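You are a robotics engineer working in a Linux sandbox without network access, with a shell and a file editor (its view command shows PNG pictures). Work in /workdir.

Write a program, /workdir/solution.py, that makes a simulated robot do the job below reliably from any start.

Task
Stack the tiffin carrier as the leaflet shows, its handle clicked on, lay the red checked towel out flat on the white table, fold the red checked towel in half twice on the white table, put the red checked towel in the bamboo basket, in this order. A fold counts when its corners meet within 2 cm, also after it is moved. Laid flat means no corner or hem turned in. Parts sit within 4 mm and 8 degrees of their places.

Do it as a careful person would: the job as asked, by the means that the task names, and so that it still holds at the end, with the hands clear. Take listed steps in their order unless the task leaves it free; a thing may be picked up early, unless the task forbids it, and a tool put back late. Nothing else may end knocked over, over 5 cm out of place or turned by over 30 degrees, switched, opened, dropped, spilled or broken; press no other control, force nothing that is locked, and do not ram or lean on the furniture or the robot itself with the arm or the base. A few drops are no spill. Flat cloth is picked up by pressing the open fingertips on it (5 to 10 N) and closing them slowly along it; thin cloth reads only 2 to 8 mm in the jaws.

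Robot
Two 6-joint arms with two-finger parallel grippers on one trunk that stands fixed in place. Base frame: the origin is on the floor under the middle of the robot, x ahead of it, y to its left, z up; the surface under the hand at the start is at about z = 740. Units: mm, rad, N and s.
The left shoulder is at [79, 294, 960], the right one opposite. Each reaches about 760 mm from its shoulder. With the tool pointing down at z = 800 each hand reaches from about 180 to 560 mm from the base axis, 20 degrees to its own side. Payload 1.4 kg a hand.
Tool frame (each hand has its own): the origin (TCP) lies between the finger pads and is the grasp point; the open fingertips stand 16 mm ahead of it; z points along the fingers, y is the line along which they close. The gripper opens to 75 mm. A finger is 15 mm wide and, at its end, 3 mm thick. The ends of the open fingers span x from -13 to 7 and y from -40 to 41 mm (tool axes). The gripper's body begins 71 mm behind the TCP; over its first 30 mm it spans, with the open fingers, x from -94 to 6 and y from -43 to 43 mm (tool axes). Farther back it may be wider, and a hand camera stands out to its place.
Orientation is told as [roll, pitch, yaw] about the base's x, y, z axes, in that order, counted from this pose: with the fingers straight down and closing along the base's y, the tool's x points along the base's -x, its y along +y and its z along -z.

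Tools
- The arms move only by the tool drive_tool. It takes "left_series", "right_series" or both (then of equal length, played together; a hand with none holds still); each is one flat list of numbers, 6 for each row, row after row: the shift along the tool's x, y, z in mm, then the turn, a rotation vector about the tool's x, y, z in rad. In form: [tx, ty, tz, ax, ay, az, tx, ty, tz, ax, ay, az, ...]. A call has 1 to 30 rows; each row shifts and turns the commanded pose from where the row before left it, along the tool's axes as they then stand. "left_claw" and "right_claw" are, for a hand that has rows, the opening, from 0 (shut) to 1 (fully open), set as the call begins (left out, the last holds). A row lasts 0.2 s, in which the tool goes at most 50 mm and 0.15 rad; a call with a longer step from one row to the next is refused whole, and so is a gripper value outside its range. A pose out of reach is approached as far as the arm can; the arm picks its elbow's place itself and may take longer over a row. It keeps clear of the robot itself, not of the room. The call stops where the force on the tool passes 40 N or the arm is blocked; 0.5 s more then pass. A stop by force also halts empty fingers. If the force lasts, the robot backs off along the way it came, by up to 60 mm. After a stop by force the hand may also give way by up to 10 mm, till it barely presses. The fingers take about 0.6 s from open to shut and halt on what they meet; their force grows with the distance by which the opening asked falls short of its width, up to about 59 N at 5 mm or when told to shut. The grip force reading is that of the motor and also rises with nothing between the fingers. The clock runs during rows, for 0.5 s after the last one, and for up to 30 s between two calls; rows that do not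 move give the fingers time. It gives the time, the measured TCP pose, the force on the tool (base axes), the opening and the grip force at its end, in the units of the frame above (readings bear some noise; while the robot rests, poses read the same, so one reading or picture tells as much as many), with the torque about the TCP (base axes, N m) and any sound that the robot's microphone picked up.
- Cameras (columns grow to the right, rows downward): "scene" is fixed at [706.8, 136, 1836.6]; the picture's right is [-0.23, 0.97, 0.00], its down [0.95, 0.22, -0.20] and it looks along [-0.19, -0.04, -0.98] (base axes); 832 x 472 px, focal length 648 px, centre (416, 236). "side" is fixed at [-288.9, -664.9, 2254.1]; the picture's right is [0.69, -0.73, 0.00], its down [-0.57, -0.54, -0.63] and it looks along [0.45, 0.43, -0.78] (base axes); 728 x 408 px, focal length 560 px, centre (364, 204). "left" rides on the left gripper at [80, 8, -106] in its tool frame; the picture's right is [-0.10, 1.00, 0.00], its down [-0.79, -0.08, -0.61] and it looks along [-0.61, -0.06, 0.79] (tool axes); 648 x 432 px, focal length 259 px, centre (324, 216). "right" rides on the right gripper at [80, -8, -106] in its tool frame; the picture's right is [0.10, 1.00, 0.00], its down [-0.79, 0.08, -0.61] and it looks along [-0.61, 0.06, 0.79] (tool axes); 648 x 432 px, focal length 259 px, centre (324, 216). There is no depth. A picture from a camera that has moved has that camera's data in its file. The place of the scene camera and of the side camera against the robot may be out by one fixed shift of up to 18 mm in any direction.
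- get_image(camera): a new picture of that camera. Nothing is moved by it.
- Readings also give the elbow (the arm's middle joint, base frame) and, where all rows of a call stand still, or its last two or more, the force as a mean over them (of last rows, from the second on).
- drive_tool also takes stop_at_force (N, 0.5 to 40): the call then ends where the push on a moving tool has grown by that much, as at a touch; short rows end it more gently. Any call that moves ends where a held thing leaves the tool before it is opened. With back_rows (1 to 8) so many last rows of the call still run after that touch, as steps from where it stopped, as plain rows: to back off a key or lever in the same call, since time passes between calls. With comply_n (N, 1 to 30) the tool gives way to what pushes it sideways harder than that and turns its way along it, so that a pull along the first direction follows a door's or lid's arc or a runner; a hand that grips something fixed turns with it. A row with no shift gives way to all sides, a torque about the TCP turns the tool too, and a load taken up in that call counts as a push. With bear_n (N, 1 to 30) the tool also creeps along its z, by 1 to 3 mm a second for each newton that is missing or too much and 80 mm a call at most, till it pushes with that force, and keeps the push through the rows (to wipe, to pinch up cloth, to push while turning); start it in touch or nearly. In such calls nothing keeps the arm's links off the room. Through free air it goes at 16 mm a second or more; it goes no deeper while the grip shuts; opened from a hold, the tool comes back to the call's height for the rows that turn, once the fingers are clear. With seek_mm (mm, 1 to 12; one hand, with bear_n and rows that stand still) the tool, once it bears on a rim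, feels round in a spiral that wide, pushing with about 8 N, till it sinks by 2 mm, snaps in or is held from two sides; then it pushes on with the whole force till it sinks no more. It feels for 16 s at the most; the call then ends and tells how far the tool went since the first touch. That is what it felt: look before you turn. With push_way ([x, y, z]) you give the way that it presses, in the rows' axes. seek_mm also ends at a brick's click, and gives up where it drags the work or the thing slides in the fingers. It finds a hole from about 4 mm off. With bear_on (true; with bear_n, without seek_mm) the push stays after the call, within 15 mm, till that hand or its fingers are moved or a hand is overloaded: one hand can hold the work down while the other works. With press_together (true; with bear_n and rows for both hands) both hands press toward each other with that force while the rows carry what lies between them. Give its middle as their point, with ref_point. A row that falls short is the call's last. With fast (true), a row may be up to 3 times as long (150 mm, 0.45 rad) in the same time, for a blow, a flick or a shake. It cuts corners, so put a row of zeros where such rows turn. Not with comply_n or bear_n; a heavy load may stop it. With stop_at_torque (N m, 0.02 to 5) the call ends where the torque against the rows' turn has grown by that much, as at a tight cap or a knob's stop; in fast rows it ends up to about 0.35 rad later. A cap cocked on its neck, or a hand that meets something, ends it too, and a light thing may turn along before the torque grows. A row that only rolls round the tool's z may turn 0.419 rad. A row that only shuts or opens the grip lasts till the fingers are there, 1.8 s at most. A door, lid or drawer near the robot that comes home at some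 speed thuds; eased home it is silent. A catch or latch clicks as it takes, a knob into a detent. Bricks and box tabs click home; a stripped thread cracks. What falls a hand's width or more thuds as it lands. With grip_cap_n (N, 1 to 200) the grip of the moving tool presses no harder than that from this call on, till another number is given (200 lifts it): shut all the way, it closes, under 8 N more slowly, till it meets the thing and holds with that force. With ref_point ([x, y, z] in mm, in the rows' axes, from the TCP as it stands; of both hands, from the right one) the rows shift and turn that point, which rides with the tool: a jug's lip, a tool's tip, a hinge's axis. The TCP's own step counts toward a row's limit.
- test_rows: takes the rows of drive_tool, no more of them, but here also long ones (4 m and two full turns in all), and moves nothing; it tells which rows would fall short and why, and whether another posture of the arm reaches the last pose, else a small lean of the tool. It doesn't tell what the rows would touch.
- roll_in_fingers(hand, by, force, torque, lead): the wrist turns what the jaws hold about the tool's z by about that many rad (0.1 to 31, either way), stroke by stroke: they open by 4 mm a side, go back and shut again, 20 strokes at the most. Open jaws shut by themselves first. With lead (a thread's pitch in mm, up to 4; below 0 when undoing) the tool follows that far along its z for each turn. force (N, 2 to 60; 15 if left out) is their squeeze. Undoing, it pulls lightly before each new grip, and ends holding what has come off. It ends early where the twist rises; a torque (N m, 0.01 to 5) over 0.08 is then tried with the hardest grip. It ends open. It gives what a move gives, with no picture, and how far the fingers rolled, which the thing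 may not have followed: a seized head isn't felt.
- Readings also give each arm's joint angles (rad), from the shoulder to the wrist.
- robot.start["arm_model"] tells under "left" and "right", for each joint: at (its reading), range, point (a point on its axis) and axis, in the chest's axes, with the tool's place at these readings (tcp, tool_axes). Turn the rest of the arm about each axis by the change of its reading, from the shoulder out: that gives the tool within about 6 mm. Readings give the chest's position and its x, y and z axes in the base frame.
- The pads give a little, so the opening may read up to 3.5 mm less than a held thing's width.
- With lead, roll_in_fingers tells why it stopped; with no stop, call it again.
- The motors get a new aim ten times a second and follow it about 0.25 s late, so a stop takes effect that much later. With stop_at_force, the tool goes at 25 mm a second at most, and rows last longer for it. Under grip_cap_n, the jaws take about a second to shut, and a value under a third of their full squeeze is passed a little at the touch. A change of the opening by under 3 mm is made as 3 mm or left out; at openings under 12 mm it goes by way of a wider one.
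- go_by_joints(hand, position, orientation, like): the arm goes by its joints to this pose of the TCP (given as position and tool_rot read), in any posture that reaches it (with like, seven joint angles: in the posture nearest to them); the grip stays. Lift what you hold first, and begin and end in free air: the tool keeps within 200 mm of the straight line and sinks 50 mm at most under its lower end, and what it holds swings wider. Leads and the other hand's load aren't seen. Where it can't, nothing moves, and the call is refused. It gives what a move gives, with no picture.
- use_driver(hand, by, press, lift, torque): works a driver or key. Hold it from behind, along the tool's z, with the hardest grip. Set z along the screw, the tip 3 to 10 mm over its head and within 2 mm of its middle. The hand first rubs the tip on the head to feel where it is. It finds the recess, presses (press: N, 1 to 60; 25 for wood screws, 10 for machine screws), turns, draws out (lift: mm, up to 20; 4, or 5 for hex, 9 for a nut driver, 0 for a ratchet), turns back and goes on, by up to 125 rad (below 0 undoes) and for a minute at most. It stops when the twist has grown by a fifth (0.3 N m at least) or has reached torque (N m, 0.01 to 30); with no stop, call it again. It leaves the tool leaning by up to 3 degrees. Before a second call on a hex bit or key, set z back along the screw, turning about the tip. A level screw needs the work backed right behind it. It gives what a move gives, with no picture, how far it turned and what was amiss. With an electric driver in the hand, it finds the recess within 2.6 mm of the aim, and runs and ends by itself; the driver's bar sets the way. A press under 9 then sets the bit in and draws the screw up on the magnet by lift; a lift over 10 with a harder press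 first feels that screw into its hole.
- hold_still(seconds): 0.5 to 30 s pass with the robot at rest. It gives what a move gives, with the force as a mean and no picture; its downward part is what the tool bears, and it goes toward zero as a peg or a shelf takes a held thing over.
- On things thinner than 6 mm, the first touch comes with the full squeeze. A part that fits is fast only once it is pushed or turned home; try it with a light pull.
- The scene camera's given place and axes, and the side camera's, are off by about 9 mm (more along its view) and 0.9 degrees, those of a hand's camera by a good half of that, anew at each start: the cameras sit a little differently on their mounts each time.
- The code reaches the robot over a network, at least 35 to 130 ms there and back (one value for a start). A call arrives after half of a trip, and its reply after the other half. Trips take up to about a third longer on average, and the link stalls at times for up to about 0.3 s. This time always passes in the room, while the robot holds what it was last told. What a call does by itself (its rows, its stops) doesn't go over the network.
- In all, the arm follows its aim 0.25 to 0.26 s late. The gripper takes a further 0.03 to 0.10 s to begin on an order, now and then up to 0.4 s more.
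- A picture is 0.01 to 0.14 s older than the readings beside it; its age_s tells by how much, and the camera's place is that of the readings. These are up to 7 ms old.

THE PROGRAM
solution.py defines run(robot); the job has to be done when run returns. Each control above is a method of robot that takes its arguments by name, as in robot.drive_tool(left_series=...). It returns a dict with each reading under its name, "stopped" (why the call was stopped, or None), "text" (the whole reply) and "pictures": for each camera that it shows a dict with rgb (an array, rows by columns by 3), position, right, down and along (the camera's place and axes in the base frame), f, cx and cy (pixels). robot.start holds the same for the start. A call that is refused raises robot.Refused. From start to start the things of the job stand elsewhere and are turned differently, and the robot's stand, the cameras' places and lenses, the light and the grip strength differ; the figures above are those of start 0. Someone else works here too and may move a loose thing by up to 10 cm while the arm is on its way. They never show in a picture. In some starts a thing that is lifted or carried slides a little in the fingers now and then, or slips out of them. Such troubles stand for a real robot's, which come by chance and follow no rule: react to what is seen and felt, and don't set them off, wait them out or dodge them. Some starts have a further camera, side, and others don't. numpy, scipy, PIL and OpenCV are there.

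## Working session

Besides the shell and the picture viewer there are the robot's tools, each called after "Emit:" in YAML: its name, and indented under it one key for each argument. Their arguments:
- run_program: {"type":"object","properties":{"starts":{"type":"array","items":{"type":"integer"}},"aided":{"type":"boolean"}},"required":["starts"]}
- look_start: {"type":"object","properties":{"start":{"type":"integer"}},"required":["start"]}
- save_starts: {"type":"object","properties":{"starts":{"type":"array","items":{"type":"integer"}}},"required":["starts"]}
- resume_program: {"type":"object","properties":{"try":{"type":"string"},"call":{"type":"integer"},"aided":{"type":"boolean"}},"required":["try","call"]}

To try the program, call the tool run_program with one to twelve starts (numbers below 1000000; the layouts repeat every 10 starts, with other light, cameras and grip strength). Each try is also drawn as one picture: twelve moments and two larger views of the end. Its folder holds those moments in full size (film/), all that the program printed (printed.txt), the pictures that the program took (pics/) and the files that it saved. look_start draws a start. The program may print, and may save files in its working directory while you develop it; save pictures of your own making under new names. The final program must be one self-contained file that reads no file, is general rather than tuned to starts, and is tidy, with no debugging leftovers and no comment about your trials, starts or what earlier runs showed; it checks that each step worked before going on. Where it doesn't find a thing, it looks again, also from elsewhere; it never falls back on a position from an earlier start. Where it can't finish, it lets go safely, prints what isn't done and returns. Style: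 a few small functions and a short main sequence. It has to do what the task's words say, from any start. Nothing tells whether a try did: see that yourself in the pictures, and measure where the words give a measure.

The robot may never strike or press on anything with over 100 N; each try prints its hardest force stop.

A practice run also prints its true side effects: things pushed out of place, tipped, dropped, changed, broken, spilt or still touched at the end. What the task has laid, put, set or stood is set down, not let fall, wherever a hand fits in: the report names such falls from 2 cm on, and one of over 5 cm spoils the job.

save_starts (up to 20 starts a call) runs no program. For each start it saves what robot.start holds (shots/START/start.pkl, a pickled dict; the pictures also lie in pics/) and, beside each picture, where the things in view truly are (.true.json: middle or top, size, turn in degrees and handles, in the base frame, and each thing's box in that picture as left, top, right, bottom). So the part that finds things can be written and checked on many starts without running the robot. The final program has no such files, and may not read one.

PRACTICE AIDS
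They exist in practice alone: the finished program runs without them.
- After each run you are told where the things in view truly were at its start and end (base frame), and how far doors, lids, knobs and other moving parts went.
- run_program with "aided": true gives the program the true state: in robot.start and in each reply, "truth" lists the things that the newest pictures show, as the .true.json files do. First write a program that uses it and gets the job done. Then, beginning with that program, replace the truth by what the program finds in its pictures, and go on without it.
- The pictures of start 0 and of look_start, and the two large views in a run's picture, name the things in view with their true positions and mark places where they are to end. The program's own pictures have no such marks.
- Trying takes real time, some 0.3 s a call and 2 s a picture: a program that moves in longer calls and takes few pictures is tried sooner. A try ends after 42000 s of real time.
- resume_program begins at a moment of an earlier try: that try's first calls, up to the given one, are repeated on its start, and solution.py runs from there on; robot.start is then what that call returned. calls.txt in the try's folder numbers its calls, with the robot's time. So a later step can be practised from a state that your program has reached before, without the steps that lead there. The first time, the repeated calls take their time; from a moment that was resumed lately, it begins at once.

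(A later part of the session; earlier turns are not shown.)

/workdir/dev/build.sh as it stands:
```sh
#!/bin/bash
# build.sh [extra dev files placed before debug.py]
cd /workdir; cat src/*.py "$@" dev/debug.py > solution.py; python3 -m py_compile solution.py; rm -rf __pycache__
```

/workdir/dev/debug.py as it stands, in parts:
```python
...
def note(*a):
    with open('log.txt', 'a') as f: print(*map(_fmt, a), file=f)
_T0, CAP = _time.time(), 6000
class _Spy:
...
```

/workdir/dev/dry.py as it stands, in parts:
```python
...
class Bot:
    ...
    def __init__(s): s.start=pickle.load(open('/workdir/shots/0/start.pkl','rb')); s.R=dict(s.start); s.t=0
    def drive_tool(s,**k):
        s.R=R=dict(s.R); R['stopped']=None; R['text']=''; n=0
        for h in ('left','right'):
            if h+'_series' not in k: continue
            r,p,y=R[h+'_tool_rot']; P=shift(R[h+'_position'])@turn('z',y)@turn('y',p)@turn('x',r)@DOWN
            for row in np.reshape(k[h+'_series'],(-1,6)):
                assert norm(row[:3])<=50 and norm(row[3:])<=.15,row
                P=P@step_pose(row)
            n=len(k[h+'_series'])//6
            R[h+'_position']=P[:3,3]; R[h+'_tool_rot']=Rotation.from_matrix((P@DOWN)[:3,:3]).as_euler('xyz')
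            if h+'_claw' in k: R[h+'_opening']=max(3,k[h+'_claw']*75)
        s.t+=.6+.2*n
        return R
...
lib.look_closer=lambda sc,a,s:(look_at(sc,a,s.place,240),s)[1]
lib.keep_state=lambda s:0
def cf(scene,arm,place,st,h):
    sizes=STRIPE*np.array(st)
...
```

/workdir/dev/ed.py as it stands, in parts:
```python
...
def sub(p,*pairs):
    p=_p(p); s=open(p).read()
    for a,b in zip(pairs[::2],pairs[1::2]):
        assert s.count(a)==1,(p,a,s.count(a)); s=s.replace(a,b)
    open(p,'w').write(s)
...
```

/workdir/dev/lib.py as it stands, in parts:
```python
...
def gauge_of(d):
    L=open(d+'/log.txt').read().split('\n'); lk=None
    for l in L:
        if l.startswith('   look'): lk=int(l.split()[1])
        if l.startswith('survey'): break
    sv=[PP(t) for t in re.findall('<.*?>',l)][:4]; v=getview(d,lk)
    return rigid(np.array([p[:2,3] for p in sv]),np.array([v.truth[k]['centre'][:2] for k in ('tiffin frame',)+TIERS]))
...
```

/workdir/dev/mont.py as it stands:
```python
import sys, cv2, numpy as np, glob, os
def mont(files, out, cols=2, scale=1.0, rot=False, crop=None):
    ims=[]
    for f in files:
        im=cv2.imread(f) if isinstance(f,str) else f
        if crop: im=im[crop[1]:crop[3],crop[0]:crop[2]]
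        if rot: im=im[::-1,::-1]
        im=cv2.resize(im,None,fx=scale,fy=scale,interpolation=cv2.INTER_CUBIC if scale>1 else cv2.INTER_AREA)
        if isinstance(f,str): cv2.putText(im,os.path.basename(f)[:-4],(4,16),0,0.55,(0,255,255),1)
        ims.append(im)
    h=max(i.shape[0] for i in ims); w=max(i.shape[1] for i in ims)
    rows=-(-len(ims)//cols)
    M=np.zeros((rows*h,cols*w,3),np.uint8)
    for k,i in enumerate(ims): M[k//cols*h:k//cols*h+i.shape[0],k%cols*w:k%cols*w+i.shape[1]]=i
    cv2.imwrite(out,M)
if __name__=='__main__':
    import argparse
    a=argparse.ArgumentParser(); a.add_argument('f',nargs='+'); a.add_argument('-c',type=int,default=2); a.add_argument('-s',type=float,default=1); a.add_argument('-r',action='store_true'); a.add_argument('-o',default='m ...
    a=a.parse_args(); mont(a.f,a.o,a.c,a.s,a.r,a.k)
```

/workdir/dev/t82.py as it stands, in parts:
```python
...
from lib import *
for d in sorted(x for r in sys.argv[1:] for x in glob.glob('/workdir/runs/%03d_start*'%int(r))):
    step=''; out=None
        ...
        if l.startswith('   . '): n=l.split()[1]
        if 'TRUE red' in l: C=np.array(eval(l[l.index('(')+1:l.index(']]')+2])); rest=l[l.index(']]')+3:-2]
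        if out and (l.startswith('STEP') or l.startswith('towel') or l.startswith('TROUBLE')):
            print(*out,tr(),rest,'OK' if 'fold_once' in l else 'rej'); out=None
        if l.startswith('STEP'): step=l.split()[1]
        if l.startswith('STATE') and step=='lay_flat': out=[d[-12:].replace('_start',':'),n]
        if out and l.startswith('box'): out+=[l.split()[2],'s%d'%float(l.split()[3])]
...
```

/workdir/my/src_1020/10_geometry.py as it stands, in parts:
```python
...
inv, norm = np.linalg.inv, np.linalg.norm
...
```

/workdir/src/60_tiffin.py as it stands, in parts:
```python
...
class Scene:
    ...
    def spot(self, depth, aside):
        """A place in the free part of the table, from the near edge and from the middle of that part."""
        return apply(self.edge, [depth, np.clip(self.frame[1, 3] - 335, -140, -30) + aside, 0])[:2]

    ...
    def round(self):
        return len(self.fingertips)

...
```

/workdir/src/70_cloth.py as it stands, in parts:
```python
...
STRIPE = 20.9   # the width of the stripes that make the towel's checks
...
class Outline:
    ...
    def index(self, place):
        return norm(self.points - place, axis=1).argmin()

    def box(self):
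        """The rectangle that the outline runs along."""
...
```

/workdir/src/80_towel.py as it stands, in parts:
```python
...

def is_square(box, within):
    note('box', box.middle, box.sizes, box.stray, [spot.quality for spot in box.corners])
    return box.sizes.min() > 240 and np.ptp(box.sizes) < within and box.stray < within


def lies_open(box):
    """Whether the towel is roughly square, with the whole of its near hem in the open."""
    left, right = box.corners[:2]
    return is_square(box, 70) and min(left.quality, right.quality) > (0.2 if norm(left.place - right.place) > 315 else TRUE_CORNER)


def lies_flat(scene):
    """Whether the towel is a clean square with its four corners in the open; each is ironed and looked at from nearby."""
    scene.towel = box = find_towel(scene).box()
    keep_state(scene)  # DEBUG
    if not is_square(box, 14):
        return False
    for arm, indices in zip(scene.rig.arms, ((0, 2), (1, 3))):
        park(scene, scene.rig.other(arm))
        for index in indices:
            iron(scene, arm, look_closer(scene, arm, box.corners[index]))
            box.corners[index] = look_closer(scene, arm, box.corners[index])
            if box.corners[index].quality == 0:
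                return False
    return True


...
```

View /workdir/my/a.png

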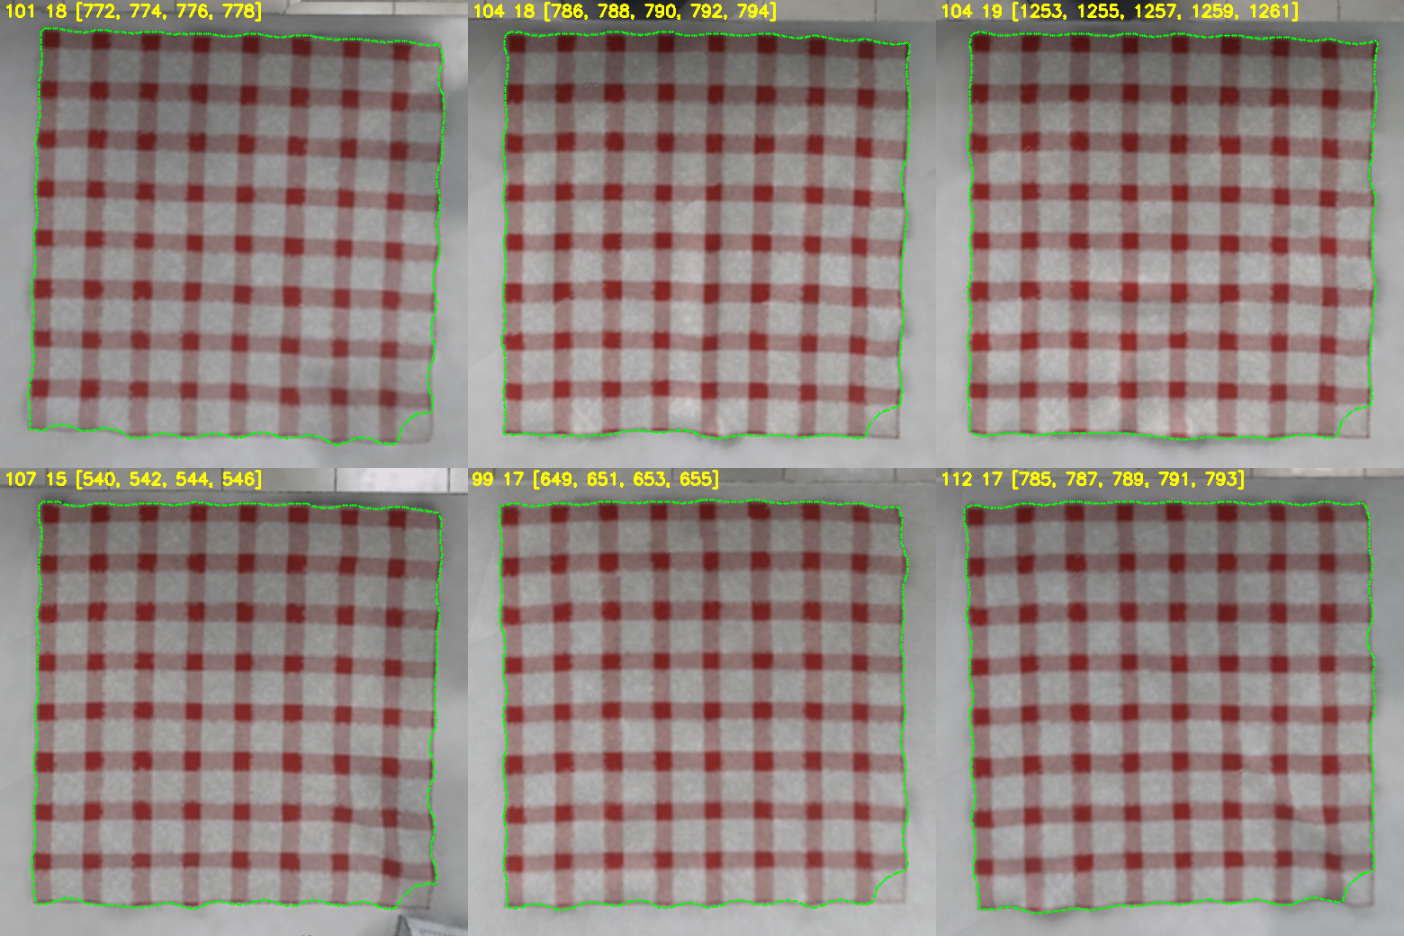

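```bash
cd /workdir/dev; cat > t84.py <<'E'
from lib import *
for d in sorted(x for r in sys.argv[1:] for x in glob.glob('/workdir/runs/%03d_start*'%int(r))):
    step=''; out=None
    for l in open(d+'/log.txt'):
        if l.startswith('   . '): n=l.split()[1]
        if 'TRUE red' in l: C=np.array(eval(l[l.index('(')+1:l.index(']]')+2]))
        if out is not None and (l.startswith('STEP') or l.startswith('towel') or l.startswith('TROUBLE')):
            if len(out)==8:
                P=[]
                for cs,w in zip(out[1::2],((-1,1),(1,1),(-1,-1),(1,-1))):
                    c=min(cs,key=lambda c:norm(c[:2]-mid-167*np.array(w))); P.append(c)
                P=np.array(P); D=np.sort(cdist(P[:,:2],P[:,:2])[np.triu_indices(4,1)]); T=np.sort(cdist(C,C)[np.triu_indices(4,1)])
                print(d[-12:].replace('_start',':'),n,D.round().astype(int),T.round().astype(int),(P[:,2]*100).astype(int),C[:,2].max()-740,'OK' if 'fold_once' in l else 'rej')
            out=None
        if l.startswith('STEP'): step=l.split()[1]
        if l.startswith('STATE') and step=='lay_flat': out=[]
        if out is not None and l.startswith('box'): mid=np.array(eval(l.split()[1]))
        if out is not None and l.startswith('close'): out.append([np.array(list(map(float,m))) for m in re.findall(r'\[(-?[\d.]+),(-?[\d.]+)\] ([\d.]+)',l)] or [np.zeros(3)])
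E
python3 t84.py 66 71 73 | sort -k3 | cut -c1-110 | head -40
```

```text
/071:98 1281 [318 330 336 359 474 475] [333 334 335 336 472 475] [77 86 81 86] 7 OK
/066:90 1150 [320 329 330 336 459 471] [326 334 335 337 465 477] [79 56 79 85] 10 OK
/066:94 488 [321 331 332 345 462 478] [328 330 330 336 467 470] [81 81 73 79] 7 OK
/071:99 1935 [321 332 332 340 466 470] [333 333 335 337 471 475] [75 86 78 88] 5 OK
/066:93 1467 [321 340 347 357 477 487] [324 333 334 337 465 474] [78 60 83 72] 13 OK
073:108 782 [322 330 339 353 474 477] [332 334 335 337 470 477] [74 86 78 86] 9 OK
073:111 1119 [323 329 331 335 460 472] [331 332 333 336 468 474] [79 57 78 79] 5 OK
/066:95 558 [323 336 348 352 476 485] [335 336 337 337 474 477] [83 88 79 84] 3 OK
073:114 1241 [324 325 334 342 468 468] [329 330 334 336 467 473] [81 88 83 85] 12 OK
071:102 2054 [324 326 330 341 463 471] [333 334 334 336 470 476] [84 64 82 21] 6 rej
071:100 1246 [324 326 332 343 463 474] [331 334 334 335 465 478] [75 43 79 73] 13 OK
/066:90 694 [324 327 332 336 463 470] [329 332 335 335 469 473] [79 75 77 86] 14 OK
073:115 1747 [324 335 344 352 471 487] [331 334 335 336 468 477] [80 46 81 76] 1 OK
/066:92 1160 [325 327 329 333 462 467] [330 331 331 336 467 473] [82 81 78 67] 1 OK
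/066:90 1728 [325 328 330 340 462 473] [330 331 334 335 467 473] [76 74 82 55] 17 OK
071:102 2238 [325 330 335 336 465 472] [331 332 334 334 465 476] [76 90 84 86] 12 OK
/066:89 1596 [325 333 337 338 471 471] [333 333 334 337 468 477] [81 83 83 78] 10 OK
073:113 1520 [325 337 348 359 472 495] [331 332 333 336 469 472] [82 76 80 86] 9 OK
071:107 732 [326 327 329 332 464 466] [333 335 336 336 472 475] [82 60 78 85] 5 OK
071:101 2932 [326 330 334 341 469 472] [318 323 334 337 450 477] [84 73 77 82] 20 OK
071:102 1140 [326 331 332 333 464 470] [332 334 336 337 473 474] [79 83 85 71] 4 OK
/066:88 2052 [326 331 336 344 469 476] [329 333 334 335 465 477] [82 86 75 89] 12 OK
071:102 1603 [326 332 334 336 466 473] [331 333 335 335 465 479] [84 89 79 83] 12 OK
/071:99 851 [326 332 334 336 468 471] [335 335 336 338 474 477] [81 65 82 87] 2 OK
/071:98 1787 [326 333 335 338 467 475] [332 333 334 334 468 475] [81 64 80 78] 8 OK
073:114 624 [326 335 336 341 467 479] [335 335 337 338 473 478] [80 81 80 79] 2 OK
073:124 1652 [326 337 339 344 467 484] [325 331 334 336 464 474] [84 89 75 85] 5 OK
/066:89 644 [327 327 330 347 470 471] [330 332 336 337 467 477] [77 41 82 61] 12 OK
/066:88 641 [327 329 335 349 471 476] [335 337 337 338 474 479] [79 72 80 77] 3 OK
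/066:89 1992 [327 330 333 333 466 470] [331 333 333 334 466 475] [80 69 82 85] 10 OK
071:106 1811 [327 332 334 342 470 474] [330 333 335 335 467 476] [78 63 78 82] 15 OK
071:102 718 [327 333 335 341 467 477] [335 337 337 337 474 478] [83 89 79 76] 3 OK
073:117 586 [327 333 336 337 471 472] [335 336 337 338 474 477] [78 92 83 92] 7 OK
073:115 1227 [327 343 343 353 464 501] [326 330 333 337 461 477] [83 39 80 22] 13 rej
/066:88 1075 [328 328 334 346 471 473] [334 334 335 335 470 477] [83 76 81 61] 7 OK
/066:92 1518 [328 330 331 332 464 471] [329 331 333 337 465 476] [83 80 79 85] 9 OK
071:104 513 [328 330 332 337 467 471] [336 336 336 338 475 477] [78 85 76 82] 2 OK
073:112 991 [328 330 338 340 469 475] [330 335 335 336 468 477] [85 87 77 90] 10 OK
071:101 1614 [328 331 332 335 467 471] [333 333 333 336 468 476] [83 88 81 84] 10 OK
071:104 978 [328 331 334 344 469 477] [335 336 336 337 475 476] [83 71 81 68] 2 OK
```

```bash
cd /workdir/dev; cat ed.py; grep -n "def reaches" -A14 ../src/40_arm.py; cat > e.py <<'E'
from ed import *
sub('80_towel','''def is_square(box, within):
    note('box', box.middle, box.sizes, box.stray, [spot.quality for spot in box.corners])
    return box.sizes.min() > 240 and np.ptp(box.sizes) < within and box.stray < within
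''','''def is_square(box, least, unequal, stray):
    note('box', box.middle, box.sizes, box.stray, [spot.quality for spot in box.corners])
    return box.sizes.min() > least and np.ptp(box.sizes) < unequal and box.stray < stray
''','is_square(box, 70)','is_square(box, 240, 70, 70)','is_square(box, 14)','is_square(box, 15.4 * STRIPE, 15, 22)')
E
python3 e.py; sed -i 's/_time.time(), 6000/_time.time(), 11000/' debug.py
```

```text
import glob
def _p(p): return '/workdir/'+p if '/' in p else glob.glob('/workdir/src/'+p+'*')[0]
def sub(p,*pairs):
    p=_p(p); s=open(p).read()
    for a,b in zip(pairs[::2],pairs[1::2]):
        assert s.count(a)==1,(p,a,s.count(a)); s=s.replace(a,b)
    open(p,'w').write(s)
def cut(p,a,b,new):
    p=_p(p); s=open(p).read(); i=s.index(a); j=s.index(b,i+1) if b else len(s); open(p,'w').write(s[:i]+new+s[j:])
116:    def reaches(self, poses):
117-        """Whether the robot itself would let the hands go straight to these poses."""
118-        series = {f"{arm.name}_series": np.ravel(arm.rows([pose])).tolist() for arm, pose in poses.items()}
119-        return "robot's body" not in self.robot.test_rows(**series)["text"]
120-
121-    def drive(self, paths, claw=None, still=0, **options):
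122-        """Follow paths of equal length, one for each arm named; True at a touch. `claw` is an opening in mm."""
123-        if any(arm.leeway(pose) < -0.03 for arm, path in paths.items() for pose in path):
124-            raise Trouble("a move is out of reach")
125-        return self.play({arm: arm.rows(path) for arm, path in paths.items()}, claw, still, **options)
126-
127-    def play(self, steps, claw=None, still=0, **options):
128-        rows = {arm: steps[arm] + [np.zeros(6)] * still for arm in steps}
129-        for first in range(0, max(map(len, rows.values())), 30):
130-            aims = {arm: functools.reduce(np.matmul, map(step_pose, rows[arm][first:first + 30]), arm.read_pose()) for arm in rows}
```

```bash
cd /workdir; cat src/40_arm.py
```

```text
# ---------------------------------------------------------------- moving

class Arm(Linkage):
    """One arm of the robot. All poses given to it and told by it are true ones."""

    def __init__(self, rig, name):
        super().__init__(name)
        self.rig = rig
        self.play = np.zeros(6)
        self.angles = self.joints(self.read_pose())
        self.mount[:3, 3] = apply(inv(self.read_pose()), rig.readings["pictures"][name]["position"])
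        self.boxes = np.array([[[-40, -34, -62], [10, 34, -28]],                                    # roots of the fingers
                               [[-94, -48, -130], [10, 48, -62]],                                   # gripper body
                               [[-110, -65, -280], [20, 65, -130]],                                 # wrist
                               [[0, -14, -150], [80, 14, -105]],                                    # camera stalk
                               [[66, 8 * self.side - 17, -132], [104, 8 * self.side + 17, -92]]])   # camera

    def reading(self, what):
        return self.rig.readings[f"{self.name}_{what}"]

    def read_pose(self):
        roll, pitch, yaw = self.reading("tool_rot")
        return shift(self.reading("position")) @ turn("z", yaw) @ turn("y", pitch) @ turn("x", roll) @ DOWN

    def follow(self):
        angles = self.joints(self.read_pose())
        self.play = np.clip(self.play - (angles - self.angles), -PLAY, PLAY)
        self.angles = angles

    @property
    def pose(self):
        return self.true_pose(self.angles + self.play, self.weight_torques(self.angles + self.faults[:6]), self.faults)

    @property
    def opening(self):
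        return self.reading("opening")

    def line(self, start, end, pace=40.0, count=0):
        """Poses along the straight way; a wide turn goes round the side that the wrist allows."""
        yaw = (self.joints(end) - self.joints(start))[[0, 5]].sum()
        yaw += wrapped(bearing((end @ inv(start))[:2, :2].ravel() @ [[1, 0], [0, -1], [0, 1], [1, 0]]) - yaw)
        rest = step_between(start, turn("z", -yaw) @ end)[3:]
        way = end[:3, 3] - start[:3, 3]
        count = max(count, 1 + int(norm(way) / pace), 1 + int((abs(yaw) + norm(rest)) / 0.135))
        poses = []
        for part in np.arange(1, count + 1) / count:
            pose = turn("z", yaw * part) @ start @ step_pose(np.r_[0, 0, 0, rest * part])
            pose[:3, 3] = start[:3, 3] + way * part
            poses.append(pose)
        return poses

    def sweep(self, start, end, pace=45.0):
        """Poses along the way on which all joints turn evenly."""
        error = self.shoulder_error(self.faults)
        first, last = (self.joints(inv(error) @ pose) for pose in (start, end))
        poses = [error @ self.links(q)[-1] for q in np.linspace(first, last, 9)]
        steps = np.array([step_between(a, b) for a, b in zip(poses, poses[1:])])
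        count = 1 + int(8 * max(norm(steps[:, :3], axis=1).max() / pace, norm(steps[:, 3:], axis=1).max() / 0.135))
        return [error @ self.links(q)[-1] for q in np.linspace(first, last, count + 1)[1:]]

    def through(self, poses, pace=40.0):
        return [pose for start, end in zip(poses, poses[1:]) for pose in self.line(start, end, pace)]

    def rows(self, path):
        poses = [self.read_pose()] + [self.links(self.motor_angles(pose) - self.play)[-1] for pose in path]
        return [step_between(start, end) for start, end in zip(poses, poses[1:])]

    def clearance(self, pose, obstacles):
        """The gap between forearm and hand, fingertips aside, and the obstacles or the table."""
        middles, halves = self.boxes.mean(1), np.diff(self.boxes, axis=1)[:, 0] / 2
        gaps = np.maximum(abs(apply(inv(pose), obstacles)[:, None] - middles) - halves, 0)
        lowest = apply(pose, middles)[:, 2] - halves @ abs(pose[2, :3])
        forearm = np.linspace(*self.links(self.joints(pose))[2:4, :3, 3], 7)
        return min(norm(gaps, axis=-1).min(), cdist(forearm, obstacles).min() - 35, lowest.min() - TABLE + 12)

    def run(self, path, claw=None, still=0, **options):
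        return self.rig.drive({self: path}, claw, still, **options)

    def move(self, pose, pace=40.0, within=None, **options):
        """Go straight to a pose; with `within`, correct the soft joints' error down to that many mm."""
        self.run(self.line(self.pose, pose, pace), **options)
        if within:
            self.settle(pose, within)

    def settle(self, pose, within):
        for attempt in range(8):
            error = step_between(self.pose, pose)
            if norm(error[:3]) < within and norm(error[3:]) * 100 < within:
                return
            if attempt > 4 and norm(error[:3]) > 8:
                raise Trouble(f"the {self.name} hand is blocked")
            self.run(self.line(self.pose, self.pose @ step_pose(error * (0.9 if attempt < 2 else 0.6))))

    def grip(self, opening, still=3, **options):
        return self.run([], opening, still, **options)

    def press(self, force, still=12):
        """Push straight down with this force."""
        self.run([], still=still, bear_n=force, push_way=(-self.pose[2, :3]).tolist())

    def look(self):
        picture = self.rig.robot.get_image(camera=self.name)["pictures"][self.name]
        return View(self, picture, self.opening, self.play)


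class Rig:
    """The robot with its two arms."""

    def __init__(self, robot):
        self.robot, self.readings, self.heard = robot, robot.start, ""
        self.left, self.right = self.arms = Arm(self, "left"), Arm(self, "right")

    def other(self, arm):
        return self.arms[arm is self.left]

    def reaches(self, poses):
        """Whether the robot itself would let the hands go straight to these poses."""
        series = {f"{arm.name}_series": np.ravel(arm.rows([pose])).tolist() for arm, pose in poses.items()}
        return "robot's body" not in self.robot.test_rows(**series)["text"]

    def drive(self, paths, claw=None, still=0, **options):
        """Follow paths of equal length, one for each arm named; True at a touch. `claw` is an opening in mm."""
        if any(arm.leeway(pose) < -0.03 for arm, path in paths.items() for pose in path):
            raise Trouble("a move is out of reach")
        return self.play({arm: arm.rows(path) for arm, path in paths.items()}, claw, still, **options)

    def play(self, steps, claw=None, still=0, **options):
        rows = {arm: steps[arm] + [np.zeros(6)] * still for arm in steps}
        for first in range(0, max(map(len, rows.values())), 30):
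            aims = {arm: functools.reduce(np.matmul, map(step_pose, rows[arm][first:first + 30]), arm.read_pose()) for arm in rows}
            for arm in rows:
                options[f"{arm.name}_series"] = np.ravel(rows[arm][first:first + 30]).tolist()
                if claw is not None:
                    options[f"{arm.name}_claw"] = claw / 75
            self.readings = self.robot.drive_tool(**options)
            self.heard += str(self.readings.get("heard", ""))
            for arm in self.arms:
                arm.follow()
            if self.readings["stopped"] and "stop_at_force" in options:
                return True
            if self.readings["stopped"]:
                raise Trouble(self.readings["stopped"])
            if "out of reach" in self.readings["text"] and any(norm((arm.read_pose() - aim)[:3, 3]) > 45 for arm, aim in aims.items()):
                raise Trouble("a hand has not got to its place")
        return False


def is_free(arm, path, obstacles, gap=8.0):
    return all(arm.leeway(pose) > 0.02 and arm.clearance(pose, obstacles) > gap for pose in path)


def route(arm, start, end, obstacles, load=()):
    """A way on which the hand, its fingertips and the points of its load pass above the obstacles."""
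    points = np.vstack([TIP + [0, -25, 0], TIP, TIP + [0, 25, 0], *load])

    def passes(pose):
        offsets = apply(pose, points)[:, None] - obstacles
        return not ((norm(offsets[..., :2], axis=-1) < 22) & (offsets[..., 2] < 6)).any()

    def lifted(pose, height, inward):
        if height <= pose[2, 3] and not inward:
            return pose
        return arm.eased(shift(unit((arm.base - pose[:3, 3])[:2]) * inward, max(0, height - pose[2, 3])) @ pose)

    gap = min(10, arm.clearance(start, obstacles) - 1, arm.clearance(end, obstacles) - 1)
    detours = sorted(itertools.product((0, 110, 170, 215, 250, 275), (0, 40, 90, 150), (0, 40, 90, 150)), key=sum)
    for connect, (height, first, second) in itertools.product((arm.line, arm.sweep), detours):
        up, down = lifted(start, TABLE + height, first), lifted(end, TABLE + height, second)
        if is_free(arm, (up, down), obstacles, gap):
            fine, path = (arm.line(start, up, pace) * (up is not start) + connect(up, down, pace)
                          + arm.line(down, end, pace) * (down is not end) for pace in (15, 30 if len(load) else 45))
            if is_free(arm, fine, obstacles, gap) and all(map(passes, fine[1:-2])):
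                return path
    return None


def travel(arm, pose, obstacles, claw=None, within=None):
    path = route(arm, arm.pose, pose, obstacles, apply(inv(arm.hold), arm.held.body) if arm.held else ())
    if path is None:
        raise Trouble(f"the {arm.name} hand finds no free way")
    arm.run(path, claw)
    if within:
        arm.settle(pose, within)


def rise(arm, height):
    """Go straight up to a height over the table, or as far as the arm reaches."""
    poses = (arm.eased(raised(arm.pose, lift)) for lift in np.arange(20, TABLE + height + 20 - arm.pose[2, 3], 20))
    arm.run(arm.through([arm.pose, *itertools.takewhile(lambda pose: arm.leeway(pose) > 0.03, poses)]))
```

```bash
cd /workdir/dev; python3 - <<'E'
s=open('dry.py').read()
s=s.replace("    def drive_tool(s,**k):","    def test_rows(s,**k): return {'text':''}\n    def drive_tool(s,**k):")
s=s.replace("lib.keep_state=lambda s:0","lib.keep_state=lambda s:0\nlib.holds_middle=lambda *a:True")
open('dry.py','w').write(s)
E
time python3 dry.py 2>&1 | cut -c1-400 | tail -12; ./build.sh; cp -r ../src ../my/src_1330
```

```text
20 330.0 [387. 261.] 179 255 376 429 483 516
21 330.0 [420. 300.] 178 253 374 428 481 514
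22 330.0 [428. 251.] 179 255 377 430 482 515
13 330.0 [406. 300.] 178 253 374 428 480 513
24 280.0 [370. 300.] 177 252 372 425 477 510
25 330.0 [439. 398.] 178 252 372 426 478 508
16 230.0 [326. 352.] 178 253 371 424 475 508
27 330.0 [398. 264.] 179 255 376 429 481 513
28 330.0 [420. 350.] 178 253 373 427 480 513
29 330.0 [420. 250.] 179 255 376 429 481 513
real	0m28.019s
user	0m27.607s
sys	0m0.080s
```

Emit:
run_program:
  starts: [118,119,120,121,122,123,125,127,134,136,144,146]
  aided: true

```text
start 118: the program ran to its end; ended at 945 s after 730 calls; force stops 0; side effects: none; picture: runs/081_start118/film.png
truly, at the start (base frame, mm): tiffin frame middle [420.0, 350.0, 831.0], turned -90.0 degrees; rice tier middle [401.0, 11.0, 766.0], turned 113.0 degrees; rendang tier middle [413.0, 201.0, 766.0], turned 175.0 degrees; green bean tier middle [589.0, 351.0, 766.0], turned -97.0 degrees; tiffin lid middle [613.0, -6.0, 753.0], turned 4.0 degrees; tiffin handle middle [576.0, 161.0, 749.0], turned -82.0 degrees; red checked towel middle [498.0, -240.0, 765.0], its own corners [[575.0, -178.0, 751.0], [527.0, -248.0, 741.0], [424.0, -337.0, 741.0], [532.0, -185.0, 766.0]], 18% lying open; white table top [737.0, 340.0, 740.0], turned -90.0 degrees; towel basket top [479.0, 602.0, 744.0], turned -76.0 degrees; bamboo basket middle [479.0, 602.0, 757.0], turned -76.0 degrees
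truly, at the end (base frame, mm): tiffin frame middle [420.0, 351.0, 831.0], turned -90.0 degrees; rice tier middle [421.0, 350.0, 770.0], turned -90.0 degrees; rendang tier middle [421.0, 350.0, 816.0], turned -90.0 degrees; green bean tier middle [420.0, 351.0, 862.0], turned 89.0 degrees; tiffin lid middle [422.0, 352.0, 895.0], turned -19.0 degrees; tiffin handle middle [420.0, 351.0, 923.0], turned -91.0 degrees; red checked towel middle [472.0, 602.0, 748.0], its own corners [[410.0, 506.0, 746.0], [420.0, 505.0, 745.0], [417.0, 502.0, 750.0], [409.0, 507.0, 749.0]], 27% lying open; white table top [737.0, 340.0, 740.0], turned -90.0 degrees; towel basket top [479.0, 602.0, 744.0], turned -76.0 degrees; bamboo basket middle [479.0, 602.0, 757.0], turned -76.0 degrees

start 119: the program ran to its end; ended at 1782 s after 1260 calls; force stops 0; side effects: none; picture: runs/081_start119/film.png
truly, at the start (base frame, mm): tiffin frame middle [420.0, 250.0, 831.0], turned -90.0 degrees; rice tier middle [441.0, -83.0, 766.0], turned 21.0 degrees; rendang tier middle [404.0, 87.0, 766.0], turned 93.0 degrees; green bean tier middle [560.0, 250.0, 766.0], turned -90.0 degrees; tiffin lid middle [610.0, -94.0, 753.0], turned -95.0 degrees; tiffin handle middle [571.0, 71.0, 749.0], turned -92.0 degrees; red checked towel middle [569.0, -303.0, 762.0], its own corners [[670.0, -248.0, 750.0], [600.0, -325.0, 741.0], [478.0, -380.0, 741.0], [575.0, -252.0, 776.0]], 21% lying open; white table top [737.0, 240.0, 740.0], turned -90.0 degrees; towel basket top [465.0, 463.0, 744.0], turned -88.0 degrees; bamboo basket middle [465.0, 463.0, 757.0], turned -88.0 degrees
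truly, at the end (base frame, mm): tiffin frame middle [417.0, 251.0, 831.0], turned -89.0 degrees; rice tier middle [416.0, 252.0, 770.0], turned -89.0 degrees; rendang tier middle [415.0, 251.0, 816.0], turned -89.0 degrees; green bean tier middle [417.0, 252.0, 862.0], turned -89.0 degrees; tiffin lid middle [419.0, 253.0, 895.0], turned -95.0 degrees; tiffin handle middle [417.0, 251.0, 923.0], turned -89.0 degrees; red checked towel middle [459.0, 457.0, 748.0], its own corners [[381.0, 372.0, 746.0], [381.0, 377.0, 757.0], [383.0, 373.0, 759.0], [387.0, 374.0, 745.0]], 26% lying open; white table top [737.0, 240.0, 740.0], turned -90.0 degrees; towel basket top [465.0, 463.0, 744.0], turned -88.0 degrees; bamboo basket middle [465.0, 463.0, 757.0], turned -88.0 degrees

start 120: the program ran to its end; ended at 4774 s after 3329 calls; force stops 0; side effects: serbet is still touched; picture: runs/081_start120/film.png
truly, at the start (base frame, mm): tiffin frame middle [387.0, 261.0, 831.0], turned 100.0 degrees; rice tier middle [437.0, -59.0, 766.0], turned -166.0 degrees; rendang tier middle [420.0, 98.0, 766.0], turned 180.0 degrees; green bean tier middle [529.0, 249.0, 766.0], turned -93.0 degrees; tiffin lid middle [610.0, -94.0, 753.0], turned -92.0 degrees; tiffin handle middle [571.0, 60.0, 749.0], turned -96.0 degrees; red checked towel middle [499.0, -306.0, 760.0], its own corners [[603.0, -285.0, 746.0], [523.0, -346.0, 741.0], [386.0, -354.0, 741.0], [516.0, -252.0, 784.0]], 20% lying open; white table top [737.0, 240.0, 740.0], turned -90.0 degrees; towel basket top [535.0, 496.0, 744.0], turned -93.0 degrees; bamboo basket middle [535.0, 496.0, 757.0], turned -93.0 degrees
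truly, at the end (base frame, mm): tiffin frame middle [387.0, 262.0, 831.0], turned 99.0 degrees; rice tier middle [388.0, 262.0, 770.0], turned 99.0 degrees; rendang tier middle [388.0, 261.0, 816.0], turned -81.0 degrees; green bean tier middle [387.0, 262.0, 862.0], turned -81.0 degrees; tiffin lid middle [387.0, 261.0, 895.0], turned -23.0 degrees; tiffin handle middle [387.0, 262.0, 923.0], turned 99.0 degrees; red checked towel middle [223.0, 511.0, 860.0], its own corners [[230.0, 449.0, 775.0], [219.0, 445.0, 776.0], [220.0, 444.0, 787.0], [253.0, 454.0, 782.0]], 7% lying open; white table top [737.0, 240.0, 740.0], turned -90.0 degrees; towel basket top [535.0, 496.0, 744.0], turned -93.0 degrees; bamboo basket middle [535.0, 496.0, 757.0], turned -93.0 degrees
      ^^^^^^^^^^^^^^^^^^^^^^^^^^^^^^
TimeoutError: time cap

start 121: the program ran to its end; ended at 4848 s after 3488 calls; force stops 0; side effects: none; picture: runs/081_start121/film.png
truly, at the start (base frame, mm): tiffin frame middle [420.0, 300.0, 831.0], turned -90.0 degrees; rice tier middle [429.0, -43.0, 766.0], turned -1.0 degrees; rendang tier middle [434.0, 124.0, 766.0], turned 140.0 degrees; green bean tier middle [560.0, 300.0, 766.0], turned -90.0 degrees; tiffin lid middle [602.0, -73.0, 753.0], turned -126.0 degrees; tiffin handle middle [563.0, 105.0, 749.0], turned -87.0 degrees; red checked towel middle [536.0, -263.0, 761.0], its own corners [[626.0, -209.0, 749.0], [569.0, -285.0, 741.0], [440.0, -346.0, 741.0], [552.0, -217.0, 772.0]], 20% lying open; white table top [737.0, 290.0, 740.0], turned -90.0 degrees; towel basket top [497.0, 543.0, 744.0], turned -96.0 degrees; bamboo basket middle [497.0, 543.0, 757.0], turned -96.0 degrees
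truly, at the end (base frame, mm): tiffin frame middle [419.0, 300.0, 831.0], turned -90.0 degrees; rice tier middle [419.0, 299.0, 770.0], turned -90.0 degrees; rendang tier middle [418.0, 299.0, 816.0], turned -90.0 degrees; green bean tier middle [419.0, 300.0, 862.0], turned -90.0 degrees; tiffin lid middle [422.0, 300.0, 895.0], turned -114.0 degrees; tiffin handle middle [419.0, 300.0, 923.0], turned -90.0 degrees; red checked towel middle [537.0, -41.0, 745.0], its own corners [[682.0, 95.0, 762.0], [640.0, -185.0, 746.0], [376.0, -203.0, 744.0], [391.0, 58.0, 741.0]], 72% lying open; white table top [737.0, 290.0, 740.0], turned -90.0 degrees; towel basket top [497.0, 543.0, 744.0], turned -96.0 degrees; bamboo basket middle [497.0, 543.0, 757.0], turned -96.0 degrees
      ^^^^^^^^^^^^^^^^^^^^^^^^^^^^^^
TimeoutError: time cap

start 122: the program ran to its end; ended at 1124 s after 808 calls; force stops 0; side effects: none; picture: runs/081_start122/film.png
truly, at the start (base frame, mm): tiffin frame middle [428.0, 251.0, 831.0], turned -90.0 degrees; rice tier middle [435.0, -61.0, 766.0], turned -174.0 degrees; rendang tier middle [440.0, 104.0, 766.0], turned 178.0 degrees; green bean tier middle [560.0, 250.0, 766.0], turned -90.0 degrees; tiffin lid middle [587.0, -80.0, 753.0], turned -93.0 degrees; tiffin handle middle [580.0, 66.0, 749.0], turned -93.0 degrees; red checked towel middle [528.0, -257.0, 761.0], its own corners [[620.0, -216.0, 749.0], [563.0, -285.0, 741.0], [431.0, -335.0, 741.0], [567.0, -179.0, 741.0]], 20% lying open; white table top [737.0, 240.0, 740.0], turned -90.0 degrees; towel basket top [486.0, 472.0, 744.0], turned -81.0 degrees; bamboo basket middle [486.0, 472.0, 757.0], turned -81.0 degrees
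truly, at the end (base frame, mm): tiffin frame middle [428.0, 251.0, 831.0], turned -91.0 degrees; rice tier middle [428.0, 252.0, 770.0], turned 89.0 degrees; rendang tier middle [429.0, 250.0, 816.0], turned -91.0 degrees; green bean tier middle [429.0, 252.0, 862.0], turned -90.0 degrees; tiffin lid middle [430.0, 252.0, 895.0], turned -3.0 degrees; tiffin handle middle [428.0, 251.0, 923.0], turned 90.0 degrees; red checked towel middle [487.0, 472.0, 748.0], its own corners [[423.0, 378.0, 751.0], [428.0, 380.0, 745.0], [422.0, 377.0, 746.0], [419.0, 380.0, 747.0]], 26% lying open; white table top [737.0, 240.0, 740.0], turned -90.0 degrees; towel basket top [486.0, 472.0, 744.0], turned -81.0 degrees; bamboo basket middle [486.0, 472.0, 757.0], turned -81.0 degrees

start 123: the program ran to its end; ended at 4668 s after 3322 calls; force stops 0; side effects: serbet is still touched; picture: runs/081_start123/film.png
truly, at the start (base frame, mm): tiffin frame middle [406.0, 300.0, 831.0], turned -87.0 degrees; rice tier middle [465.0, -51.0, 766.0], turned -87.0 degrees; rendang tier middle [434.0, 122.0, 766.0], turned 172.0 degrees; green bean tier middle [560.0, 300.0, 766.0], turned -90.0 degrees; tiffin lid middle [612.0, -50.0, 753.0], turned -156.0 degrees; tiffin handle middle [560.0, 119.0, 749.0], turned -102.0 degrees; red checked towel middle [473.0, -262.0, 759.0], its own corners [[576.0, -227.0, 747.0], [503.0, -283.0, 741.0], [353.0, -303.0, 741.0], [509.0, -189.0, 752.0]], 23% lying open; white table top [737.0, 290.0, 740.0], turned -90.0 degrees; towel basket top [479.0, 548.0, 744.0], turned -77.0 degrees; bamboo basket middle [479.0, 548.0, 757.0], turned -77.0 degrees
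truly, at the end (base frame, mm): tiffin frame middle [403.0, 300.0, 831.0], turned -88.0 degrees; rice tier middle [404.0, 300.0, 770.0], turned 92.0 degrees; rendang tier middle [403.0, 299.0, 816.0], turned -88.0 degrees; green bean tier middle [402.0, 301.0, 862.0], turned 92.0 degrees; tiffin lid middle [401.0, 299.0, 895.0], turned -147.0 degrees; tiffin handle middle [403.0, 300.0, 923.0], turned -88.0 degrees; red checked towel middle [582.0, -69.0, 749.0], its own corners [[444.0, -105.0, 746.0], [651.0, -138.0, 753.0], [455.0, -12.0, 748.0], [595.0, 70.0, 743.0]], 39% lying open; white table top [737.0, 290.0, 740.0], turned -90.0 degrees; leaflet middle [794.0, 265.0, 873.0], turned -85.0 degrees; banana leaf bundle middle [1055.0, -160.0, 752.0], turned -89.0 degrees
      ^^^^^^^^^^^^^^^^^^^^^^^^^^^^^^
TimeoutError: time cap

start 125: the program ran to its end; ended at 4710 s after 3429 calls; force stops 0; side effects: serbet is still touched; picture: runs/081_start125/film.png
truly, at the start (base frame, mm): tiffin frame middle [416.0, 352.0, 831.0], turned -90.0 degrees; rice tier middle [466.0, 29.0, 766.0], turned 1.0 degrees; rendang tier middle [439.0, 195.0, 766.0], turned 175.0 degrees; green bean tier middle [569.0, 353.0, 766.0], turned -97.0 degrees; tiffin lid middle [642.0, 22.0, 753.0], turned 119.0 degrees; tiffin handle middle [580.0, 185.0, 749.0], turned -99.0 degrees; red checked towel middle [466.0, -245.0, 760.0], its own corners [[522.0, -164.0, 751.0], [500.0, -269.0, 741.0], [382.0, -347.0, 741.0], [472.0, -179.0, 741.0]], 20% lying open; white table top [737.0, 340.0, 740.0], turned -90.0 degrees; towel basket top [479.0, 593.0, 744.0], turned -92.0 degrees; bamboo basket middle [479.0, 593.0, 757.0], turned -92.0 degrees
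truly, at the end (base frame, mm): tiffin frame middle [415.0, 350.0, 831.0], turned -90.0 degrees; rice tier middle [414.0, 350.0, 770.0], turned 91.0 degrees; rendang tier middle [414.0, 350.0, 816.0], turned -90.0 degrees; green bean tier middle [414.0, 349.0, 862.0], turned -90.0 degrees; tiffin lid middle [415.0, 350.0, 895.0], turned 115.0 degrees; tiffin handle middle [415.0, 350.0, 923.0], turned 91.0 degrees; red checked towel middle [472.0, -46.0, 742.0], its own corners [[301.0, 118.0, 736.0], [338.0, -206.0, 747.0], [638.0, -214.0, 744.0], [639.0, 120.0, 744.0]], 98% lying open; white table top [737.0, 340.0, 740.0], turned -90.0 degrees; towel basket top [479.0, 593.0, 744.0], turned -92.0 degrees
      ^^^^^^^^^^^^^^^^^^^^^^^^^^^^^^
TimeoutError: time cap

start 127: the program ran to its end; ended at 1089 s after 784 calls; force stops 0; side effects: none; picture: runs/081_start127/film.png
truly, at the start (base frame, mm): tiffin frame middle [398.0, 264.0, 831.0], turned 178.0 degrees; rice tier middle [411.0, -41.0, 766.0], turned -170.0 degrees; rendang tier middle [420.0, 107.0, 766.0], turned -171.0 degrees; green bean tier middle [573.0, 303.0, 766.0], turned -81.0 degrees; tiffin lid middle [587.0, -45.0, 753.0], turned -84.0 degrees; tiffin handle middle [572.0, 103.0, 749.0], turned -108.0 degrees; red checked towel middle [567.0, -236.0, 762.0], its own corners [[655.0, -186.0, 747.0], [591.0, -258.0, 741.0], [456.0, -296.0, 741.0], [591.0, -181.0, 769.0]], 20% lying open; white table top [737.0, 290.0, 740.0], turned -90.0 degrees; towel basket top [452.0, 534.0, 744.0], turned -92.0 degrees; bamboo basket middle [452.0, 534.0, 757.0], turned -92.0 degrees
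truly, at the end (base frame, mm): tiffin frame middle [397.0, 263.0, 831.0], turned 179.0 degrees; rice tier middle [396.0, 263.0, 770.0], turned 179.0 degrees; rendang tier middle [397.0, 263.0, 816.0], turned 179.0 degrees; green bean tier middle [397.0, 263.0, 862.0], turned -1.0 degrees; tiffin lid middle [398.0, 263.0, 895.0], turned -50.0 degrees; tiffin handle middle [397.0, 263.0, 923.0], turned 179.0 degrees; red checked towel middle [444.0, 524.0, 748.0], its own corners [[371.0, 441.0, 745.0], [364.0, 443.0, 750.0], [361.0, 446.0, 749.0], [366.0, 446.0, 756.0]], 25% lying open; white table top [737.0, 290.0, 740.0], turned -90.0 degrees; towel basket top [452.0, 534.0, 744.0], turned -92.0 degrees; bamboo basket middle [452.0, 534.0, 757.0], turned -92.0 degrees

start 134: the program ran to its end; ended at 1047 s after 781 calls; force stops 0; side effects: none; picture: runs/081_start134/film.png
truly, at the start (base frame, mm): tiffin frame middle [370.0, 300.0, 831.0], turned -90.0 degrees; rice tier middle [385.0, -10.0, 766.0], turned 180.0 degrees; rendang tier middle [397.0, 132.0, 766.0], turned 3.0 degrees; green bean tier middle [536.0, 322.0, 766.0], turned 177.0 degrees; tiffin lid middle [546.0, -29.0, 753.0], turned 178.0 degrees; tiffin handle middle [515.0, 167.0, 749.0], turned -86.0 degrees; red checked towel middle [442.0, -256.0, 762.0], its own corners [[532.0, -211.0, 754.0], [478.0, -286.0, 741.0], [331.0, -328.0, 741.0], [457.0, -193.0, 746.0]], 20% lying open; white table top [687.0, 290.0, 740.0], turned -90.0 degrees; towel basket top [441.0, 542.0, 744.0], turned -107.0 degrees; bamboo basket middle [441.0, 542.0, 757.0], turned -107.0 degrees
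truly, at the end (base frame, mm): tiffin frame middle [369.0, 300.0, 831.0], turned -90.0 degrees; rice tier middle [368.0, 301.0, 770.0], turned 90.0 degrees; rendang tier middle [368.0, 301.0, 816.0], turned 90.0 degrees; green bean tier middle [368.0, 301.0, 862.0], turned -90.0 degrees; tiffin lid middle [369.0, 301.0, 895.0], turned 146.0 degrees; tiffin handle middle [369.0, 300.0, 923.0], turned -90.0 degrees; red checked towel middle [433.0, 534.0, 748.0], its own corners [[336.0, 477.0, 753.0], [332.0, 481.0, 749.0], [334.0, 479.0, 748.0], [339.0, 473.0, 747.0]], 26% lying open; white table top [687.0, 290.0, 740.0], turned -90.0 degrees; towel basket top [441.0, 542.0, 744.0], turned -107.0 degrees; bamboo basket middle [441.0, 542.0, 757.0], turned -107.0 degrees

start 136: the program ran to its end; ended at 1891 s after 1300 calls; force stops 0; side effects: none; picture: runs/081_start136/film.png
truly, at the start (base frame, mm): tiffin frame middle [326.0, 352.0, 831.0], turned -95.0 degrees; rice tier middle [339.0, 7.0, 766.0], turned -149.0 degrees; rendang tier middle [348.0, 190.0, 766.0], turned -176.0 degrees; green bean tier middle [486.0, 340.0, 766.0], turned 1.0 degrees; tiffin lid middle [500.0, 25.0, 753.0], turned -90.0 degrees; tiffin handle middle [475.0, 195.0, 749.0], turned -85.0 degrees; red checked towel middle [387.0, -244.0, 758.0], its own corners [[505.0, -234.0, 748.0], [433.0, -285.0, 741.0], [258.0, -280.0, 741.0], [367.0, -119.0, 741.0]], 27% lying open; white table top [637.0, 340.0, 740.0], turned -90.0 degrees; towel basket top [391.0, 596.0, 744.0], turned -109.0 degrees; bamboo basket middle [391.0, 596.0, 757.0], turned -109.0 degrees; leaflet middle [764.0, 318.0, 873.0], turned -85.0 degrees
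truly, at the end (base frame, mm): tiffin frame middle [325.0, 352.0, 831.0], turned -96.0 degrees; rice tier middle [325.0, 352.0, 770.0], turned -96.0 degrees; rendang tier middle [325.0, 353.0, 816.0], turned -96.0 degrees; green bean tier middle [325.0, 352.0, 862.0], turned 83.0 degrees; tiffin lid middle [326.0, 353.0, 895.0], turned -102.0 degrees; tiffin handle middle [325.0, 352.0, 923.0], turned 84.0 degrees; red checked towel middle [381.0, 589.0, 748.0], its own corners [[284.0, 532.0, 756.0], [278.0, 543.0, 747.0], [278.0, 541.0, 746.0], [284.0, 536.0, 745.0]], 26% lying open; white table top [637.0, 340.0, 740.0], turned -90.0 degrees; towel basket top [392.0, 596.0, 744.0], turned -109.0 degrees; bamboo basket middle [392.0, 596.0, 757.0], turned -109.0 degrees

start 144: the program ran to its end; ended at 4666 s after 3321 calls; force stops 0; side effects: none; picture: runs/081_start144/film.png
truly, at the start (base frame, mm): tiffin frame middle [370.0, 300.0, 831.0], turned -90.0 degrees; rice tier middle [385.0, -10.0, 766.0], turned -180.0 degrees; rendang tier middle [396.0, 132.0, 766.0], turned 3.0 degrees; green bean tier middle [536.0, 322.0, 766.0], turned 177.0 degrees; tiffin lid middle [546.0, -28.0, 753.0], turned 178.0 degrees; tiffin handle middle [515.0, 167.0, 749.0], turned -86.0 degrees; red checked towel middle [442.0, -256.0, 762.0], its own corners [[532.0, -211.0, 754.0], [478.0, -286.0, 741.0], [331.0, -327.0, 741.0], [457.0, -193.0, 746.0]], 20% lying open; white table top [687.0, 290.0, 740.0], turned -90.0 degrees; towel basket top [441.0, 542.0, 744.0], turned -107.0 degrees; bamboo basket middle [441.0, 542.0, 757.0], turned -107.0 degrees
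truly, at the end (base frame, mm): tiffin frame middle [368.0, 300.0, 831.0], turned -90.0 degrees; rice tier middle [367.0, 301.0, 770.0], turned -90.0 degrees; rendang tier middle [367.0, 300.0, 816.0], turned 90.0 degrees; green bean tier middle [367.0, 300.0, 862.0], turned -90.0 degrees; tiffin lid middle [367.0, 300.0, 895.0], turned -127.0 degrees; tiffin handle middle [368.0, 300.0, 923.0], turned -90.0 degrees; red checked towel middle [456.0, -44.0, 741.0], its own corners [[621.0, -217.0, 741.0], [286.0, -206.0, 741.0], [294.0, 124.0, 749.0], [628.0, 118.0, 744.0]], 100% lying open; white table top [687.0, 290.0, 740.0], turned -90.0 degrees; towel basket top [441.0, 542.0, 744.0], turned -107.0 degrees; bamboo basket middle [441.0, 542.0, 757.0], turned -107.0 degrees
      ^^^^^^^^^^^^^^^^^^^^^^^^^^^^^^
TimeoutError: time cap

start 146: the program ran to its end; ended at 4790 s after 3516 calls; force stops 0; side effects: none; picture: runs/081_start146/film.png
truly, at the start (base frame, mm): tiffin frame middle [326.0, 352.0, 831.0], turned -95.0 degrees; rice tier middle [339.0, 7.0, 766.0], turned -149.0 degrees; rendang tier middle [348.0, 190.0, 766.0], turned -176.0 degrees; green bean tier middle [486.0, 340.0, 766.0], turned 1.0 degrees; tiffin lid middle [500.0, 25.0, 753.0], turned -90.0 degrees; tiffin handle middle [475.0, 195.0, 749.0], turned -85.0 degrees; red checked towel middle [387.0, -244.0, 758.0], its own corners [[505.0, -234.0, 748.0], [433.0, -285.0, 741.0], [258.0, -280.0, 741.0], [367.0, -119.0, 741.0]], 27% lying open; white table top [637.0, 340.0, 740.0], turned -90.0 degrees; towel basket top [391.0, 596.0, 744.0], turned -109.0 degrees; bamboo basket middle [391.0, 596.0, 757.0], turned -109.0 degrees
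truly, at the end (base frame, mm): tiffin frame middle [327.0, 352.0, 831.0], turned -95.0 degrees; rice tier middle [328.0, 353.0, 770.0], turned -95.0 degrees; rendang tier middle [328.0, 353.0, 816.0], turned -95.0 degrees; green bean tier middle [328.0, 353.0, 862.0], turned 85.0 degrees; tiffin lid middle [330.0, 353.0, 895.0], turned -86.0 degrees; tiffin handle middle [327.0, 352.0, 923.0], turned 85.0 degrees; red checked towel middle [298.0, 48.0, 746.0], its own corners [[232.0, -36.0, 741.0], [230.0, 75.0, 756.0], [223.0, -50.0, 741.0], [212.0, -25.0, 747.0]], 25% lying open; white table top [637.0, 340.0, 740.0], turned -90.0 degrees; towel basket top [391.0, 596.0, 744.0], turned -109.0 degrees; bamboo basket middle [391.0, 596.0, 757.0], turned -109.0 degrees
      ^^^^^^^^^^^^^^^^^^^^^^^^^^^^^^
TimeoutError: time cap
```

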